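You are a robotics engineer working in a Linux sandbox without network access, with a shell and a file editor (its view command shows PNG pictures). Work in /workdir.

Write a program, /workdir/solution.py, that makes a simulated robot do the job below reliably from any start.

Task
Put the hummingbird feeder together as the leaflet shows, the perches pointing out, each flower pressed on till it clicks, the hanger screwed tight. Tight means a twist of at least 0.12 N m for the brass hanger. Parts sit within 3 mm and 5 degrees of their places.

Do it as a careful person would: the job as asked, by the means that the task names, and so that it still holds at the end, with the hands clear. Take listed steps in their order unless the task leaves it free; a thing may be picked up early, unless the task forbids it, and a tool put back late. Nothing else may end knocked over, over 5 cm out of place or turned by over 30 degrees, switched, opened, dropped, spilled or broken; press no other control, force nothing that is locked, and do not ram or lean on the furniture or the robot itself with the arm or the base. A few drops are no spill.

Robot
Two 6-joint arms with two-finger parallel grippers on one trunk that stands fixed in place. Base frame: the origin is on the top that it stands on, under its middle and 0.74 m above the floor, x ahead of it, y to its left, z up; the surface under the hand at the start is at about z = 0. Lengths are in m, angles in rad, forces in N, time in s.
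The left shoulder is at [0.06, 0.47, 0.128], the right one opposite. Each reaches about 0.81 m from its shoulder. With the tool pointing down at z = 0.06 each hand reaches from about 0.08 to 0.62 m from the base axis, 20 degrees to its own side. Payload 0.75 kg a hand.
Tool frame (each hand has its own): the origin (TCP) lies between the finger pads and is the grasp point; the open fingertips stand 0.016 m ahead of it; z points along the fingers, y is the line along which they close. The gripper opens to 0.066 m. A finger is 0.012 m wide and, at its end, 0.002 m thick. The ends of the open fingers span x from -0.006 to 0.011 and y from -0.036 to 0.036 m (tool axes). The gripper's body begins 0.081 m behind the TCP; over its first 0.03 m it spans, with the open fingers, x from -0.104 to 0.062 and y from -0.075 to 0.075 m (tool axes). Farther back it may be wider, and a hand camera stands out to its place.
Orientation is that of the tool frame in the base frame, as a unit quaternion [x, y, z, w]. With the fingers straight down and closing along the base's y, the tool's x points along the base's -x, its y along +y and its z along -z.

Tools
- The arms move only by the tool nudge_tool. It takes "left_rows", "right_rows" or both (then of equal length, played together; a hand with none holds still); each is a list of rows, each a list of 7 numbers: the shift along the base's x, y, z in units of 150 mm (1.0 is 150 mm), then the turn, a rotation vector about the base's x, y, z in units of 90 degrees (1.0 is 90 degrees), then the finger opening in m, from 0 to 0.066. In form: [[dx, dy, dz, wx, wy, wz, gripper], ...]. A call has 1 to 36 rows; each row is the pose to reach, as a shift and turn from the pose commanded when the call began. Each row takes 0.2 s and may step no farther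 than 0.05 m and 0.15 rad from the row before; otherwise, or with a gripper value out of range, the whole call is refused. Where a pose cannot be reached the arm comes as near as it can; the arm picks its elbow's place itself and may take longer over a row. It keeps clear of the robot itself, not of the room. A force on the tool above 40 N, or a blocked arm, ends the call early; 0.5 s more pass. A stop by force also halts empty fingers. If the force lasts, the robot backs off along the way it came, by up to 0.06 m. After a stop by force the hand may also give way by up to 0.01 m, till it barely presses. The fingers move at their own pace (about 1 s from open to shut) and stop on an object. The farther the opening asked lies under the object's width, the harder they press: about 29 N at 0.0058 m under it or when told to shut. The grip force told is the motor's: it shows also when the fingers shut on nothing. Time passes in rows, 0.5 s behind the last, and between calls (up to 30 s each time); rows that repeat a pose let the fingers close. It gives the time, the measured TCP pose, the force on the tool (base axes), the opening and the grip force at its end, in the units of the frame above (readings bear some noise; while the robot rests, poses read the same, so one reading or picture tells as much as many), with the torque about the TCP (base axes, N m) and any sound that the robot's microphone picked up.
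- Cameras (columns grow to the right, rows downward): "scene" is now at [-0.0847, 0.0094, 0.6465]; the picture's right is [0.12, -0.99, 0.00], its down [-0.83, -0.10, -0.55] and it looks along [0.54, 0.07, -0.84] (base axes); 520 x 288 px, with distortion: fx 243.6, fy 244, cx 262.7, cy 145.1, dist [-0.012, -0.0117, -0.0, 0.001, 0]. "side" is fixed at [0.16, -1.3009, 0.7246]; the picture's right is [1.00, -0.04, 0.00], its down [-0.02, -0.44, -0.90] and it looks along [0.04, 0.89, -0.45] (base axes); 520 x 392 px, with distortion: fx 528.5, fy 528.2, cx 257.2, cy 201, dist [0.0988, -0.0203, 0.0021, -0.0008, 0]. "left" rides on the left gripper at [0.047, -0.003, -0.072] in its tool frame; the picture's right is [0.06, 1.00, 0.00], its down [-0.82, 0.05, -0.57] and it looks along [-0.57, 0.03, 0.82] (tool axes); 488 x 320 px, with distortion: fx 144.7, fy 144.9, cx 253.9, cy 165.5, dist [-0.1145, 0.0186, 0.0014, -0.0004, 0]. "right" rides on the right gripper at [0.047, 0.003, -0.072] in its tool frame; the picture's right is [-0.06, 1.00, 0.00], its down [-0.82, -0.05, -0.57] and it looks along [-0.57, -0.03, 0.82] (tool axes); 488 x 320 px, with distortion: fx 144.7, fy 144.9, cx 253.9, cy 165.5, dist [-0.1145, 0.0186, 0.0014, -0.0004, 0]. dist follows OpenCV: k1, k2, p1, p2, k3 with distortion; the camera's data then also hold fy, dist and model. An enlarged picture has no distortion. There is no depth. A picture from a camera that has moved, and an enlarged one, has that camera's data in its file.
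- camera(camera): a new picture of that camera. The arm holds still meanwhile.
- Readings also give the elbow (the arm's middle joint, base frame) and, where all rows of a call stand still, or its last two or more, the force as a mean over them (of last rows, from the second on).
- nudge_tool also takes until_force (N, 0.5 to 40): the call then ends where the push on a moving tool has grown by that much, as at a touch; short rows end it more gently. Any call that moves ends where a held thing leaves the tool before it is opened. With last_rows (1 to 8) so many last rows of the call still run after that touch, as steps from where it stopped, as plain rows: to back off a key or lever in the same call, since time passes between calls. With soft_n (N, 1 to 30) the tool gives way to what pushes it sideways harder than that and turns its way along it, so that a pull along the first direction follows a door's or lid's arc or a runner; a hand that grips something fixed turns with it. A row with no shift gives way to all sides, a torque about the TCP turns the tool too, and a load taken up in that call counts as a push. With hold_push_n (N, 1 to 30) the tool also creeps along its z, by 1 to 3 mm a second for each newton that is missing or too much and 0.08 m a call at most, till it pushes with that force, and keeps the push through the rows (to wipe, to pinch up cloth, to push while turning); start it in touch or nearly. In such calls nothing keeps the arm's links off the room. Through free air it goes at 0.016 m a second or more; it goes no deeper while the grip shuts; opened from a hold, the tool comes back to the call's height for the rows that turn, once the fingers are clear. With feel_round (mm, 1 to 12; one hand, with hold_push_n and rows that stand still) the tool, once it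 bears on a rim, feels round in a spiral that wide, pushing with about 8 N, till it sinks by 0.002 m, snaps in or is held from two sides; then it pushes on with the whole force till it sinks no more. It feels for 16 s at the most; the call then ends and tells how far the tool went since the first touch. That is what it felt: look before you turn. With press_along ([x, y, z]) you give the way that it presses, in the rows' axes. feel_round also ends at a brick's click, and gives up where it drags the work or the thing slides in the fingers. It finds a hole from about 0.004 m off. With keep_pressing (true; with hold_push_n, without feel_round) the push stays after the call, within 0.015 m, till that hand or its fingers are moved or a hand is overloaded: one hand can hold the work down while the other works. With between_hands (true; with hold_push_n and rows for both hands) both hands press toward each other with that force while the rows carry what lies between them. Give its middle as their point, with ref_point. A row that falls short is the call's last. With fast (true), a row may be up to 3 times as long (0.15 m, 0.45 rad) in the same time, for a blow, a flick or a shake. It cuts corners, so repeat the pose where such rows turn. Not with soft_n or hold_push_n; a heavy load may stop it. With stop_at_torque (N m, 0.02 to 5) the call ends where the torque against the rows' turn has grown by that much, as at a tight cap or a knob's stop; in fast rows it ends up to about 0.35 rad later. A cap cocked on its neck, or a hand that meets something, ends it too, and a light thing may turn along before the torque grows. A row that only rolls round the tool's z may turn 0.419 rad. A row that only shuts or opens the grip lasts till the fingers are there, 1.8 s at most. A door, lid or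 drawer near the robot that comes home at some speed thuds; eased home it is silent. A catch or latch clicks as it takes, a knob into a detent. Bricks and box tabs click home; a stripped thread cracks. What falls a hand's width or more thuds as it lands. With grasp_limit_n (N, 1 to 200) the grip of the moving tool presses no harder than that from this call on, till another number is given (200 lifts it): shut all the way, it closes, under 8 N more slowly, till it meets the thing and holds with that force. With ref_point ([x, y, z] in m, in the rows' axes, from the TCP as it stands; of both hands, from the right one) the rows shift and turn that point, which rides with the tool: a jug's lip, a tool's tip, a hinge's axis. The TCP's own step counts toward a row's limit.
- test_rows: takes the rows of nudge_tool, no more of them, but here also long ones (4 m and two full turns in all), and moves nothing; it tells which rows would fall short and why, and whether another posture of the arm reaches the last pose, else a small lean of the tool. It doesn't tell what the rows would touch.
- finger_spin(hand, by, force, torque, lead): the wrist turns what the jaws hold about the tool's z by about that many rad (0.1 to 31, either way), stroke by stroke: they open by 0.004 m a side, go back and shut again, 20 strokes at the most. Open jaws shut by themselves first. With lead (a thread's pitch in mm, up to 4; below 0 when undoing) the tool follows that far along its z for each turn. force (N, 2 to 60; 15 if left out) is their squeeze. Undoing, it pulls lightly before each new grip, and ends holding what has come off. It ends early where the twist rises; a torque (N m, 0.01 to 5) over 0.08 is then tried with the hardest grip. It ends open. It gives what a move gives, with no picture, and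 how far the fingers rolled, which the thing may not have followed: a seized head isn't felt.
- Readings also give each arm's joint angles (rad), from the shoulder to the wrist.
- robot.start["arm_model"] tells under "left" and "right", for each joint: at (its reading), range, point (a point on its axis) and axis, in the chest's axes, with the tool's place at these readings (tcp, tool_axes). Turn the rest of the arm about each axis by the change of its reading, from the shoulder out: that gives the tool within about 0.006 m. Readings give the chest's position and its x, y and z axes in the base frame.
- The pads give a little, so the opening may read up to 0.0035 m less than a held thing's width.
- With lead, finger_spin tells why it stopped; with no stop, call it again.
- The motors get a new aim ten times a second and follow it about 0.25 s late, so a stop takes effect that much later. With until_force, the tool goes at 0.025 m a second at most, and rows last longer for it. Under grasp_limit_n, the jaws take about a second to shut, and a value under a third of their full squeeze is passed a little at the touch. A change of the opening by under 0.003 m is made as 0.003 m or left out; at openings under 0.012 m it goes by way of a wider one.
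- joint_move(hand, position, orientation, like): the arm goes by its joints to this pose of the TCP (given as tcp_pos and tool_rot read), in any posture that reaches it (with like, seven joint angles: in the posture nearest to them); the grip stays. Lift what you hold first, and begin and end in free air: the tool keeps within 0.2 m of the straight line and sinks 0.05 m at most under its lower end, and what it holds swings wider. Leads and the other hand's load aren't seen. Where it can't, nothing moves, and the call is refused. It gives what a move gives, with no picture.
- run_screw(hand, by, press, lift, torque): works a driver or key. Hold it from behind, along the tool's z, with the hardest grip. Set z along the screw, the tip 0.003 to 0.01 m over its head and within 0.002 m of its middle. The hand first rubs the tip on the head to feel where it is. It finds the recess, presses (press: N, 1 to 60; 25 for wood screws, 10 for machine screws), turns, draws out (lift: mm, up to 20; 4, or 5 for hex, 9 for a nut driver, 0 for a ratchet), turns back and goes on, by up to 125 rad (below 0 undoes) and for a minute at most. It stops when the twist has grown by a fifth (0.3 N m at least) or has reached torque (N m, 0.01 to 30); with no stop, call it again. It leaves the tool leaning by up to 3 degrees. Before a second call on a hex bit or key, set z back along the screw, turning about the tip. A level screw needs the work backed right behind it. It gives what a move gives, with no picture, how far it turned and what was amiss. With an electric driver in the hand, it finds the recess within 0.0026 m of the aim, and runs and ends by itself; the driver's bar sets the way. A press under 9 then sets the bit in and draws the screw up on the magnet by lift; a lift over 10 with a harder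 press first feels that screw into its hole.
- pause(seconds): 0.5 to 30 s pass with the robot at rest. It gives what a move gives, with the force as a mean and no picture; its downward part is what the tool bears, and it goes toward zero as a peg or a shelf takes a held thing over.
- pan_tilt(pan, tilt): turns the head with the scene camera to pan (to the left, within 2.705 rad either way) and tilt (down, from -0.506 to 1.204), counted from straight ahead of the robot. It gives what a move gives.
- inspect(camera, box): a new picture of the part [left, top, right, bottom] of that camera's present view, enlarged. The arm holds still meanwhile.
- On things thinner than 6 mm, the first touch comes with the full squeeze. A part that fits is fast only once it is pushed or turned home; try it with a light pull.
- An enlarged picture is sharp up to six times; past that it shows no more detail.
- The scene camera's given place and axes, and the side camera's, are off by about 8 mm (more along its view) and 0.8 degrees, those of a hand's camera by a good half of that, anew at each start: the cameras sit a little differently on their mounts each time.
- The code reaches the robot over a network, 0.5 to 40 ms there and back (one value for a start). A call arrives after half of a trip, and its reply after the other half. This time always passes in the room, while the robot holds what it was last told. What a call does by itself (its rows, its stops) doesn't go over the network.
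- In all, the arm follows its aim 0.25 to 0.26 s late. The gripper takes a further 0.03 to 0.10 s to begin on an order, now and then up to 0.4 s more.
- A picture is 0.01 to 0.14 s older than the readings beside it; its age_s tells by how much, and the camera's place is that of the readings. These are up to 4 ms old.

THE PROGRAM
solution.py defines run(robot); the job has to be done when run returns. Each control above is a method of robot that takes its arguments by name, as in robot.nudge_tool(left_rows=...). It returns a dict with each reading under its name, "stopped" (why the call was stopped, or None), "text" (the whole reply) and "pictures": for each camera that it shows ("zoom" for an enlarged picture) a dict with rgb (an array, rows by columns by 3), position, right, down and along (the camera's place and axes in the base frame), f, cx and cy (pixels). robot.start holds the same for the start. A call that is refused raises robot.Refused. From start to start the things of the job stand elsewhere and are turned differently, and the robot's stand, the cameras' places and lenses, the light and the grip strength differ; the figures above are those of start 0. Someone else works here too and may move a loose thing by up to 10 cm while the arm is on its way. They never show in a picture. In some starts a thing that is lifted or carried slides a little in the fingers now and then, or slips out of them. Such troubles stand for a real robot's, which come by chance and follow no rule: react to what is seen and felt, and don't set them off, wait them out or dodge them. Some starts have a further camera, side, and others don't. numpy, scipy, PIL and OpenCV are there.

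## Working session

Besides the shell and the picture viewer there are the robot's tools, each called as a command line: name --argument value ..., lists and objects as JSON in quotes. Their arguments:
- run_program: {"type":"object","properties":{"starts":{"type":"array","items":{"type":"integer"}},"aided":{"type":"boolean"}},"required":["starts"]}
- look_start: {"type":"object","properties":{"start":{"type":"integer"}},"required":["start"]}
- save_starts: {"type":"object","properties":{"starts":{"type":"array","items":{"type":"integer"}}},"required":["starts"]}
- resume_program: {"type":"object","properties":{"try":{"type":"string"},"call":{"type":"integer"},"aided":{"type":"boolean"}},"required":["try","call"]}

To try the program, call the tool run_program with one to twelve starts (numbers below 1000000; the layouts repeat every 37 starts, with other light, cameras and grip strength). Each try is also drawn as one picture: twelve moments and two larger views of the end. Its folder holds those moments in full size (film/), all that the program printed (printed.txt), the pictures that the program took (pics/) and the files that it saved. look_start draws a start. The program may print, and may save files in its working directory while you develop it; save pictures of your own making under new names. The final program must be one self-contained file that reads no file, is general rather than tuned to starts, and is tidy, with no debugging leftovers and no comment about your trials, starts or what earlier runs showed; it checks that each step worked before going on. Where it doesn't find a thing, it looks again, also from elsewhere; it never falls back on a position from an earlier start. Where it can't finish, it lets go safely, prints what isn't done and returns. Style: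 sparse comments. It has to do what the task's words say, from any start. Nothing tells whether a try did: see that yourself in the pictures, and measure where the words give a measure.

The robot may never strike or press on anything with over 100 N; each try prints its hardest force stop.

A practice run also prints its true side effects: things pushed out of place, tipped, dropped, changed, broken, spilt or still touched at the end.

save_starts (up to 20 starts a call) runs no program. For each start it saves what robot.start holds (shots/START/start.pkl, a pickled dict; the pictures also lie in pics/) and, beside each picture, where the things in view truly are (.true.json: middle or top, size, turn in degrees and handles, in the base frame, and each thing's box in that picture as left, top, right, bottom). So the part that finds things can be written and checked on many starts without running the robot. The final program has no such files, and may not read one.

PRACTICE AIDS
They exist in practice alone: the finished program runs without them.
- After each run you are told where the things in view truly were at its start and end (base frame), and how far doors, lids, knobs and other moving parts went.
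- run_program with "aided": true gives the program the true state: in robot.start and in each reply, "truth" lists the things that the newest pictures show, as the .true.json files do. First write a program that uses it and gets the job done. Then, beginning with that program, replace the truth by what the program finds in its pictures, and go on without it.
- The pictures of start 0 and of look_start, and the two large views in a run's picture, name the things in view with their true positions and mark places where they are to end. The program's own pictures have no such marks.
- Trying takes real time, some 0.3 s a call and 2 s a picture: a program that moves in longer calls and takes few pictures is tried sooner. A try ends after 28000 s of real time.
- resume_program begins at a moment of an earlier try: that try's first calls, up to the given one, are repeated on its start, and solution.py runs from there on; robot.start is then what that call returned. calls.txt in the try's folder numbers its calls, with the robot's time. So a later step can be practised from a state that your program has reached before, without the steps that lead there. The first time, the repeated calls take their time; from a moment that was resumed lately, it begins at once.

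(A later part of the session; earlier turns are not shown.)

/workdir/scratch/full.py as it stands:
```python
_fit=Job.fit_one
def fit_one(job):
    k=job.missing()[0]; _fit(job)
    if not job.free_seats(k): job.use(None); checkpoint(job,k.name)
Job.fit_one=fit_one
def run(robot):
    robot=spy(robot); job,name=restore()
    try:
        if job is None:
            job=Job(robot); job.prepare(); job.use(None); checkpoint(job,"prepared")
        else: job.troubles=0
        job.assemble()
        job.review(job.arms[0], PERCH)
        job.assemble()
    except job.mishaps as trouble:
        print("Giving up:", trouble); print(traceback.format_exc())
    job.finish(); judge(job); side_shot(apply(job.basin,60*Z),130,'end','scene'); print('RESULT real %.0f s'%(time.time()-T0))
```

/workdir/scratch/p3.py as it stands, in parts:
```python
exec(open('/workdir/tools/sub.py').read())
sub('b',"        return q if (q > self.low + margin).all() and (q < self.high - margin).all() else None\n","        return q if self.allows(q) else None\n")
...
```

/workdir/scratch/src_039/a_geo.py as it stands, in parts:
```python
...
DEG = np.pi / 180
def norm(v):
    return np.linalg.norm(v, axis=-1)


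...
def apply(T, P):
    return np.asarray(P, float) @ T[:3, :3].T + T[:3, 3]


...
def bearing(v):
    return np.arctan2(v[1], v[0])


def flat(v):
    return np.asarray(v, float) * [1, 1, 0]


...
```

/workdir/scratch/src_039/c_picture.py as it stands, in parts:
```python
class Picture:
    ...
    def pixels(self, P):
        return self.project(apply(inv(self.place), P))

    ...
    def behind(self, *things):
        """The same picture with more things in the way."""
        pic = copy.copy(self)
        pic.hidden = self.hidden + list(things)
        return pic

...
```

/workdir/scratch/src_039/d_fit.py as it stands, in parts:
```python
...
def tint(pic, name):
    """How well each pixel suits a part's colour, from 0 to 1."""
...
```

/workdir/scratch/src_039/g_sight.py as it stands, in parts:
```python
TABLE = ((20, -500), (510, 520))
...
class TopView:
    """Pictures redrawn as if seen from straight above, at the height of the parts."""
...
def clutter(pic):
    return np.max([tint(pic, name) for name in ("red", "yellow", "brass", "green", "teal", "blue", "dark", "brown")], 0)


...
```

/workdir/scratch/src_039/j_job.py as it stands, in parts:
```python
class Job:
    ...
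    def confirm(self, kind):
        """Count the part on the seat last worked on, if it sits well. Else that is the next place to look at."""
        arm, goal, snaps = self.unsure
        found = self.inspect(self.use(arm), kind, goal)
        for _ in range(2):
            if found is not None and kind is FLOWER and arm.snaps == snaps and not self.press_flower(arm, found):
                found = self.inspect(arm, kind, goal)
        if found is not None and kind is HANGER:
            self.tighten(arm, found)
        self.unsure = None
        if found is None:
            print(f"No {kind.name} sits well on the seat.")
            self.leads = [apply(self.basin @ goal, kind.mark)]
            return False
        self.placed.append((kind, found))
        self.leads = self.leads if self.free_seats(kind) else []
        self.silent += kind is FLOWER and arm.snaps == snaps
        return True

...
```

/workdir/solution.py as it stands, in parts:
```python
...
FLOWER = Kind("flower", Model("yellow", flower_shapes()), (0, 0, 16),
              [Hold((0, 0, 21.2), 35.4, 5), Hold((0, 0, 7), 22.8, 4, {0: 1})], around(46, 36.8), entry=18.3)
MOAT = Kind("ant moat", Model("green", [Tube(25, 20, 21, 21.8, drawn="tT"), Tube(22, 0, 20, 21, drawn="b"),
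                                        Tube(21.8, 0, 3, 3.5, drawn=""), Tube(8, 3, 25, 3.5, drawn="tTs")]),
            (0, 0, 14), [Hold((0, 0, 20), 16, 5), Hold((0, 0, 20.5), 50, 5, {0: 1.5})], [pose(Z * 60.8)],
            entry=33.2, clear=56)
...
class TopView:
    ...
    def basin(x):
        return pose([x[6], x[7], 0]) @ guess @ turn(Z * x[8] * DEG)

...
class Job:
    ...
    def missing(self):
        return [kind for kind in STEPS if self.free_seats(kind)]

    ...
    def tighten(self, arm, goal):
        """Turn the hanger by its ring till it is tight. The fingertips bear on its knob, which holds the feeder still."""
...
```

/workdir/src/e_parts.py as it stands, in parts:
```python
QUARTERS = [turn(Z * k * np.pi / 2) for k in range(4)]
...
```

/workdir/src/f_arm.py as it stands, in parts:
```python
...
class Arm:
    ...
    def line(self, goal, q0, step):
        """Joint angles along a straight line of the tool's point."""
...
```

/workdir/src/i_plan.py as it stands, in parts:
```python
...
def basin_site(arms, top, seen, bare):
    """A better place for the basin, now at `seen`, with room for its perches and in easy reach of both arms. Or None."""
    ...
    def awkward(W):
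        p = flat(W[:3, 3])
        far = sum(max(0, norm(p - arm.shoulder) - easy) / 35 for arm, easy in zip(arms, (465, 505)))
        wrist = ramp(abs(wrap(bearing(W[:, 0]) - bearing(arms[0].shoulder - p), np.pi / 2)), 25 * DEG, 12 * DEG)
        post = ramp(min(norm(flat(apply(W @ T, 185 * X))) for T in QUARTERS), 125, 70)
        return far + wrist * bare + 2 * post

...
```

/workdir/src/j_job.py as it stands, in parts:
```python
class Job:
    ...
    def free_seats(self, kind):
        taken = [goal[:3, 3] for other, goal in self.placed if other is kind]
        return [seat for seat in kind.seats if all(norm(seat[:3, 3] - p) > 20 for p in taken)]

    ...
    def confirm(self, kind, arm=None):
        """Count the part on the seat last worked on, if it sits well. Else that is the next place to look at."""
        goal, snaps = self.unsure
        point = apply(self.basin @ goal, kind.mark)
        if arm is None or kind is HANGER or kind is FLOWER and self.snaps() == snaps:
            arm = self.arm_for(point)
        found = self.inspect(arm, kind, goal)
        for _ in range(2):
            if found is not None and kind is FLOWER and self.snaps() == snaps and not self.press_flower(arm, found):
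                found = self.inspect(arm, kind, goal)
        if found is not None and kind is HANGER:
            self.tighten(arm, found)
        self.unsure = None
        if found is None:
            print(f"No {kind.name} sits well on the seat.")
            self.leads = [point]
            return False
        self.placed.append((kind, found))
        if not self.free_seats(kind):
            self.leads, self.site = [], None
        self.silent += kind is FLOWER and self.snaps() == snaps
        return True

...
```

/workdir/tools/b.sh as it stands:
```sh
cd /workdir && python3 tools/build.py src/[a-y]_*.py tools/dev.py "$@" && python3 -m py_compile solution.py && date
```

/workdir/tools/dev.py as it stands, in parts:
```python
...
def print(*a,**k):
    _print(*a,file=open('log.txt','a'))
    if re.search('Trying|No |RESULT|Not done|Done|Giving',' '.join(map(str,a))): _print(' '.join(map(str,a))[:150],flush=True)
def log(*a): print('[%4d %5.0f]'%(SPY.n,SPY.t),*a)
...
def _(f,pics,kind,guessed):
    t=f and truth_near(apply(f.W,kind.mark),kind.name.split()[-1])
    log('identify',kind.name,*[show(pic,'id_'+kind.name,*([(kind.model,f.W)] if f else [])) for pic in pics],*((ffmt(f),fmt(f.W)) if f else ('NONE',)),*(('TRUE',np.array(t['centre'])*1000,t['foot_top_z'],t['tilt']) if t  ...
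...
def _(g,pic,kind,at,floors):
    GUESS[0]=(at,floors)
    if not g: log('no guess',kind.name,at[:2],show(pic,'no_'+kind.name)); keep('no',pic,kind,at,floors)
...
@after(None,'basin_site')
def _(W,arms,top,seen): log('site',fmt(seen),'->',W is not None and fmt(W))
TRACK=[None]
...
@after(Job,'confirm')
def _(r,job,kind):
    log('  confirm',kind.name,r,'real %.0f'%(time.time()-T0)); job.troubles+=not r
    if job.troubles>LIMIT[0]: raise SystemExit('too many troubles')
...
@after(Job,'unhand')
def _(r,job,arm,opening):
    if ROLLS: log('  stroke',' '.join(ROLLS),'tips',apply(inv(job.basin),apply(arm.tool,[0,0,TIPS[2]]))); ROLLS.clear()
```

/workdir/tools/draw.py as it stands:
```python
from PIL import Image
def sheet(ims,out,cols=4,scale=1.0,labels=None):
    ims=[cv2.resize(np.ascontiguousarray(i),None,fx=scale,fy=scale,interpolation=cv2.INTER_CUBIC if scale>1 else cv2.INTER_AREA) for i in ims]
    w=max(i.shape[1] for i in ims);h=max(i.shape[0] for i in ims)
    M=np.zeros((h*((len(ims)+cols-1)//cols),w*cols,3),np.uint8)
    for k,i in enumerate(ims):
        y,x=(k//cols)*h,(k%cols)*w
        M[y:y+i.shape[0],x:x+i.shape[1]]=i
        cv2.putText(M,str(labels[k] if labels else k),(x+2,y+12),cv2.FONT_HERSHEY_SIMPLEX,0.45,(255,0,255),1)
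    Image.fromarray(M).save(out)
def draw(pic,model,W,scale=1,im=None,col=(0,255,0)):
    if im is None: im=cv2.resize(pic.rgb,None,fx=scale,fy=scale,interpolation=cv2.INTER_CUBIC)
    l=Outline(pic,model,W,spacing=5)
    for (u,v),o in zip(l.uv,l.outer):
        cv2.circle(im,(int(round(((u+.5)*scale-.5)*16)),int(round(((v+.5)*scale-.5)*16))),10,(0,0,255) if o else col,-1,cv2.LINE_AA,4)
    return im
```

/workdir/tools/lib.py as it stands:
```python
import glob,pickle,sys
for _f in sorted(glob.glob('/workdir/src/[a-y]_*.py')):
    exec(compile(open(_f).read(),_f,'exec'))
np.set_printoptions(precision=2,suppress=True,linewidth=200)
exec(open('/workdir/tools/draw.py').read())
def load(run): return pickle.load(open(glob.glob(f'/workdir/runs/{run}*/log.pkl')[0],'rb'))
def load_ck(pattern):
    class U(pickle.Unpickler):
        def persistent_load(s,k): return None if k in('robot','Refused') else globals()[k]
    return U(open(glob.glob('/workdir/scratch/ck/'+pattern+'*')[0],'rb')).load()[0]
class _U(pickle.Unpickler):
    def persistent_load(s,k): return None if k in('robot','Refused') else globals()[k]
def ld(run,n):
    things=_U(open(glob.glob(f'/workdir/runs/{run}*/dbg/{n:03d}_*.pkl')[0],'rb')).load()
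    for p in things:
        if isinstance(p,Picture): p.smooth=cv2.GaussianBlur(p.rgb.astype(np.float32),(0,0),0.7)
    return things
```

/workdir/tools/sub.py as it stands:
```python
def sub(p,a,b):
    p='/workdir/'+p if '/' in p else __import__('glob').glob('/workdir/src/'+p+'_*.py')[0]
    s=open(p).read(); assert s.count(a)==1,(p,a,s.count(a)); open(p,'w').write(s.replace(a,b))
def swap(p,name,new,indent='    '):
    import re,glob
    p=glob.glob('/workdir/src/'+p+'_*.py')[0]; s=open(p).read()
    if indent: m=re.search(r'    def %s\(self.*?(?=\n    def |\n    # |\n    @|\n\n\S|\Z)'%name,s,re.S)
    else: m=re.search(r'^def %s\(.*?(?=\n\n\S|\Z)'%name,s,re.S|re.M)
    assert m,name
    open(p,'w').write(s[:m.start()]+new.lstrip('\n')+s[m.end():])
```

```bash
cd /workdir && cat > scratch/t2.py <<'E'
exec(open('tools/lib.py').read())
import time,re
class A: pass
arms=[A(),A()]; arms[0].shoulder=np.array([60,470,0.]); arms[1].shoulder=np.array([60,-470,0.])
ims=[];labels=[]
for run,ns in (('039_start9',(60,83,99,129)),('039_start10',(67,76,86,129,159,170)),('039_start13',(64,83,99,175,205,214)),('039_start11',(58,89,123,162))):
    for n in ns:
        *pics,seen=ld(run,n)
        placed=ld(run,n-1)[2]
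        mounted=[(k.model,seen@g) for k,g in placed]
        rest=TopView([p.behind(*mounted) for p in pics],*TABLE)
        t=time.time(); site=basin_site(arms,rest,seen,False)
        print(run,n,len(placed),seen[:2,3].round(),round(bearing(seen[:,0])/DEG),'->',site is not None and (site[:2,3],round(bearing(site[:,0])/DEG)),round(time.time()-t,1))
        im=rest.smooth.astype(np.uint8).copy()
        for W,col in ((seen,(255,0,255)),(site,(0,255,255))):
            if W is None: continue
            for T in QUARTERS:
                a,b,c,d=rest.pixels(apply(W@T,[(0,0,0),(114,0,0),(114,24,0),(114,-24,0)])).astype(int)
                cv2.line(im,tuple(a),tuple(b),col,1); cv2.line(im,tuple(c),tuple(d),col,1)
        ims.append(im[::-1,::-1][:,110:570]); labels.append(run[4:]+' %d'%n)
sheet(ims,'scratch/a.png',4,1.0,labels)
E
python3 scratch/t2.py
```

```text
039_start9 60 4 [310.  99.] -26 -> False 0.7
039_start9 83 5 [308. 108.] -25 -> False 0.7
039_start9 99 6 [308. 109.] -25 -> False 0.7
039_start9 129 10 [309. 113.] -24 -> False 0.7
039_start10 67 4 [275.  32.] -30 -> False 0.7
039_start10 76 5 [275.  32.] -30 -> False 0.7
039_start10 86 6 [275.  31.] -30 -> False 0.7
039_start10 129 10 [276.  29.] -29 -> False 0.7
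039_start10 159 14 [275.  29.] -29 -> False 0.7
039_start10 170 15 [275.  29.] -29 -> False 0.8
039_start13 64 4 [305.  83.] -2 -> False 0.8
039_start13 83 5 [296.  92.] -2 -> False 0.8
039_start13 99 6 [297.  96.] -3 -> False 0.8
039_start13 175 10 [294.  92.] -2 -> False 0.8
039_start13 205 14 [294.  92.] -2 -> False 0.7
039_start13 214 15 [293.  93.] -9 -> False 0.7
039_start11 58 4 [199.   7.] 39 -> False 0.8
039_start11 89 6 [199.  10.] 39 -> False 0.7
039_start11 123 10 [198.  10.] 39 -> False 0.7
039_start11 162 15 [199.  13.] 37 -> False 0.7
```

View /workdir/scratch/a.png

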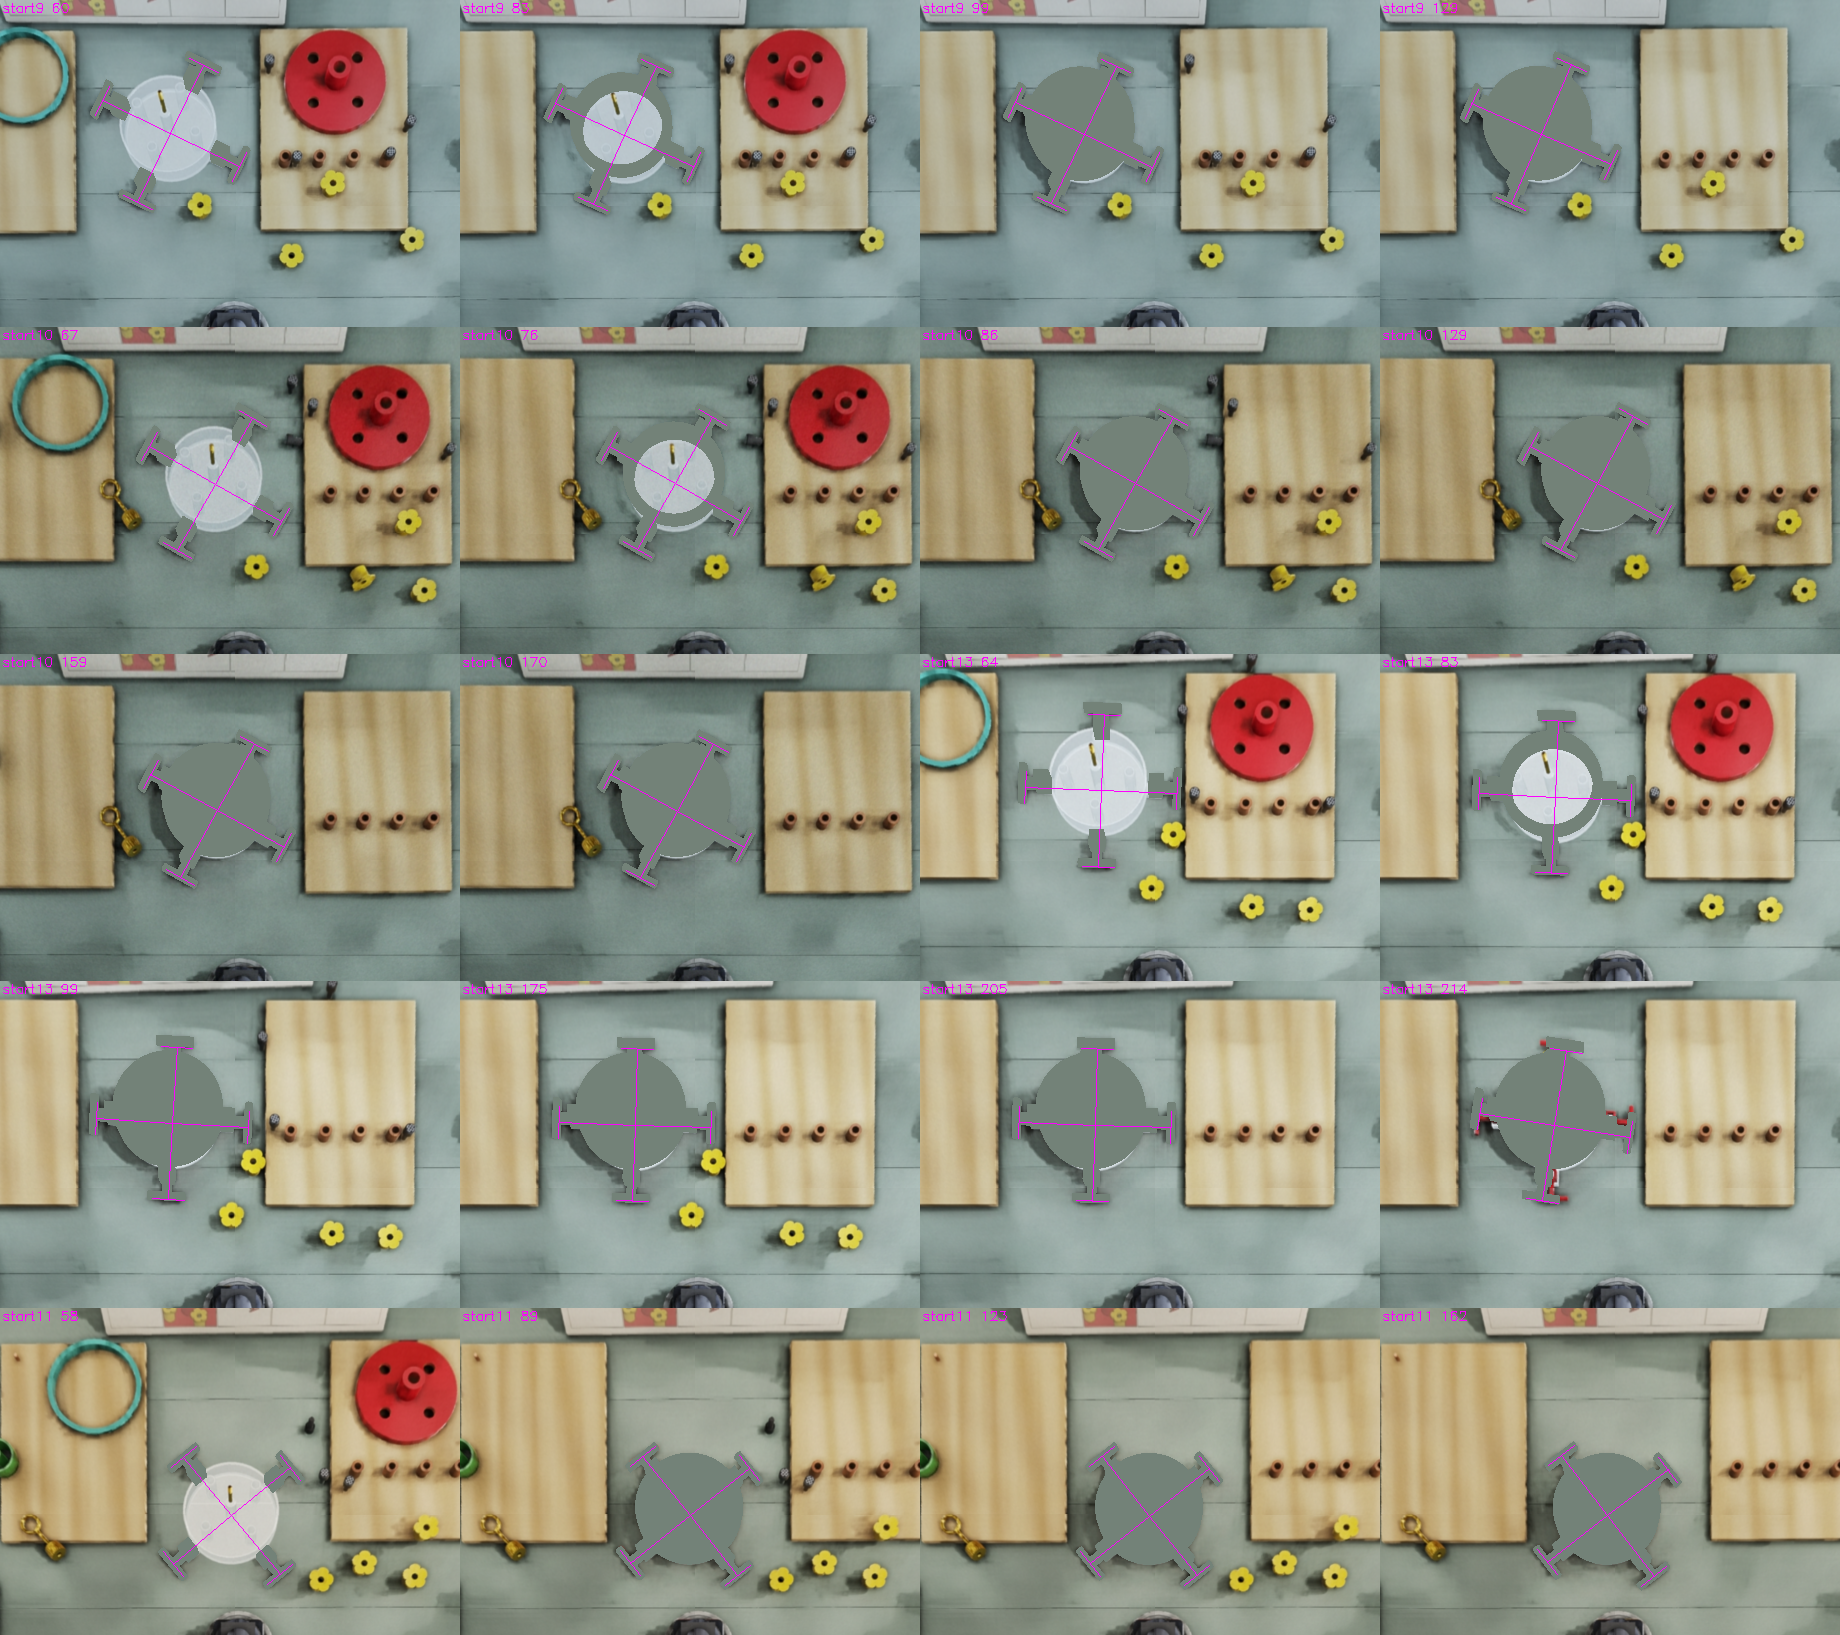

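```bash
cd /workdir && cat > scratch/ed.py <<'E'
exec(open('tools/sub.py').read())
sub('j','''        if not self.free_seats(kind):
            self.leads, self.site = [], None
''','''        self.leads = self.leads if self.free_seats(kind) else []
''')
sub('i','return far + wrist * bare + 2 * post','return far + (wrist + 2 * post) * bare')
s=open('tools/dev.py').read()
s=s.replace("def _(W,arms,top,seen): log","def _(W,arms,top,seen,bare): log").replace("def _(r,job,kind):\n    log('  confirm'","def _(r,job,kind,arm=None):\n    log('  confirm'")
s=s.replace("def _(r,job,arm,opening):\n","def _(r,job,arm,opening):\n    if abs(arm.gap-arm.opening)>1.2: log('  GAP',arm.gap,arm.opening)\n")
open('tools/dev.py','w').write(s)
E
python3 scratch/ed.py; python3 scratch/t2.py; cat tools/b.sh; cat tools/build.py
```

```text
039_start9 60 4 [310.  99.] -26 -> False 0.8
039_start9 83 5 [308. 108.] -25 -> False 0.8
039_start9 99 6 [308. 109.] -25 -> False 0.8
039_start9 129 10 [309. 113.] -24 -> False 0.8
039_start10 67 4 [275.  32.] -30 -> False 0.8
039_start10 76 5 [275.  32.] -30 -> False 0.8
039_start10 86 6 [275.  31.] -30 -> False 0.8
039_start10 129 10 [276.  29.] -29 -> False 0.8
039_start10 159 14 [275.  29.] -29 -> False 0.8
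039_start10 170 15 [275.  29.] -29 -> False 0.8
039_start13 64 4 [305.  83.] -2 -> False 0.8
039_start13 83 5 [296.  92.] -2 -> False 0.8
039_start13 99 6 [297.  96.] -3 -> False 0.8
039_start13 175 10 [294.  92.] -2 -> False 0.8
039_start13 205 14 [294.  92.] -2 -> False 0.8
039_start13 214 15 [293.  93.] -9 -> False 0.8
039_start11 58 4 [199.   7.] 39 -> False 0.8
039_start11 89 6 [199.  10.] 39 -> False 0.7
039_start11 123 10 [198.  10.] 39 -> False 0.7
039_start11 162 15 [199.  13.] 37 -> False 0.8
cd /workdir && python3 tools/build.py src/[a-y]_*.py tools/dev.py "$@" && python3 -m py_compile solution.py && date
import sys,glob,re
def source(files):
    return '\n\n'.join(open(f).read() for f in files)
if __name__=='__main__':
    open('/workdir/solution.py','w').write(source(sys.argv[1:]))
```

```bash
cd /workdir && sed -n '/^def basin_site/,$p' src/i_plan.py; cat > scratch/t3.py <<'E'
exec(open('tools/lib.py').read())
*pics,seen=ld('039_start13',205); placed=ld('039_start13',204)[2]
top=TopView([p.behind(*[(k.model,seen@g) for k,g in placed]) for p in pics],*TABLE)
taken = np.maximum(clutter(top), tint(top, "wood")) * (norm(flat(top.P - seen[:3, 3])) > 62) > 0.5
Image.fromarray(np.hstack([top.smooth.astype(np.uint8),np.dstack([taken*255]*3).astype(np.uint8)])[::-1,::-1]).save('scratch/a.png')
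E
python3 scratch/t3.py
```

```text
def basin_site(arms, top, seen, bare):
    """A better place for the basin, now at `seen`, with room for its perches and in easy reach of both arms. Or None."""
    taken = np.maximum(clutter(top), tint(top, "wood")) * (norm(flat(top.P - seen[:3, 3])) > 62) > 0.5
    room = top.distances(cv2.morphologyEx(taken.astype(np.uint8), cv2.MORPH_OPEN, top.ring(0, 3)) > 0)
    limb = [(0, 0), (35, 0), (30, 30), (62, 0), (50, 50), (68, 25), (68, -25), (85, 20), (85, -20), (100, 0),
            (114, 0), (114, 24), (114, -24)]
    footprint = np.vstack([apply(T, [(x, y, 0) for x, y in limb]) for T in QUARTERS])

    def crowded(W):
        gaps = sample(room, top.pixels(apply(W, footprint))[None])[0]
        return 3 * ramp(gaps.min(), 22, 4) + (gaps < 4).sum() + 2 * ramp(gaps, 40, 10).mean()

    def awkward(W):
        p = flat(W[:3, 3])
        far = sum(max(0, norm(p - arm.shoulder) - easy) / 35 for arm, easy in zip(arms, (465, 505)))
        wrist = ramp(abs(wrap(bearing(W[:, 0]) - bearing(arms[0].shoulder - p), np.pi / 2)), 25 * DEG, 12 * DEG)
        post = ramp(min(norm(flat(apply(W @ T, 185 * X))) for T in QUARTERS), 125, 70)
        return far + (wrist + 2 * post) * bare

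    yaws = bearing(seen[:, 0]) + np.arange(-45, 46, 7.5) * DEG
    best = min((pose([x, y, 0], rot(Z * yaw)) for x in range(180, 350, 10) for y in range(-70, 150, 10) for yaw in yaws),
               key=lambda W: crowded(W) + awkward(W) + difference(seen, W) ** 2 @ [1e-5, 1e-5, 0, 0, 0, 0.1])
    return best if crowded(best) + awkward(best) < crowded(seen) * bare + awkward(seen) - 0.6 else None
```

View /workdir/scratch/a.png

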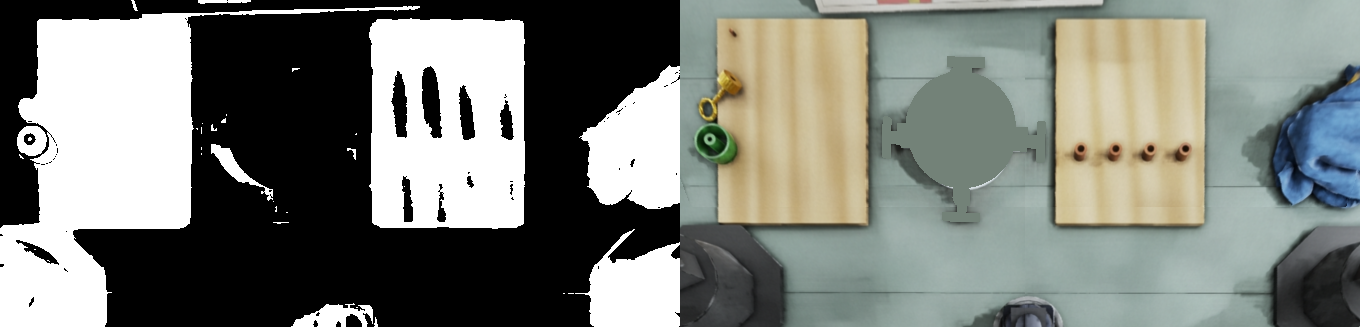

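```bash
cd /workdir && cat > scratch/ed.py <<'E'
exec(open('tools/sub.py').read())
sub('i','''    taken = np.maximum(clutter(top), tint(top, "wood")) * (norm(flat(top.P - seen[:3, 3])) > 62) > 0.5''',
'''    beside = norm(flat(top.P - seen[:3, 3]))
    shade = 0 if bare else tint(top, "dark") * (beside < 125)
    taken = (np.maximum(clutter(top), tint(top, "wood")) - shade) * (beside > 62) > 0.5''')
E
python3 scratch/ed.py; python3 scratch/t2.py; cat src/c_picture.py | sed -n '/^def tint/,$p'
```

```text
039_start9 60 4 [310.  99.] -26 -> False 0.8
039_start9 83 5 [308. 108.] -25 -> False 0.7
039_start9 99 6 [308. 109.] -25 -> False 0.8
039_start9 129 10 [309. 113.] -24 -> False 0.8
039_start10 67 4 [275.  32.] -30 -> False 0.8
039_start10 76 5 [275.  32.] -30 -> False 0.8
039_start10 86 6 [275.  31.] -30 -> False 0.8
039_start10 129 10 [276.  29.] -29 -> False 0.8
039_start10 159 14 [275.  29.] -29 -> (array([190.,  30.]), -44) 0.8
039_start10 170 15 [275.  29.] -29 -> (array([190.,  30.]), -44) 0.7
039_start13 64 4 [305.  83.] -2 -> False 0.7
039_start13 83 5 [296.  92.] -2 -> False 0.7
039_start13 99 6 [297.  96.] -3 -> False 0.7
039_start13 175 10 [294.  92.] -2 -> False 0.7
039_start13 205 14 [294.  92.] -2 -> (array([180.,  70.]), -32) 0.7
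039_start13 214 15 [293.  93.] -9 -> False 0.7
039_start11 58 4 [199.   7.] 39 -> False 0.7
039_start11 89 6 [199.  10.] 39 -> False 0.7
039_start11 123 10 [198.  10.] 39 -> False 0.7
039_start11 162 15 [199.  13.] 37 -> False 0.7
```

```bash
cd /workdir && cat >> tools/dev.py <<'E'
E
cat > scratch/full2.py <<'E'
_fit2=Job.fit_one
def fit_one(job):
    k=job.missing()[0]; _fit2(job)
    if not job.free_seats(k) and k is (FLOWER if job.basin[1,3]<60 else MOAT): job.site=None
Job.fit_one=fit_one
E
sh tools/b.sh scratch/full2.py scratch/full.py; python3 -m pyflakes solution.py 2>/dev/null | head
```

```text
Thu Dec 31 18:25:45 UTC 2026
```

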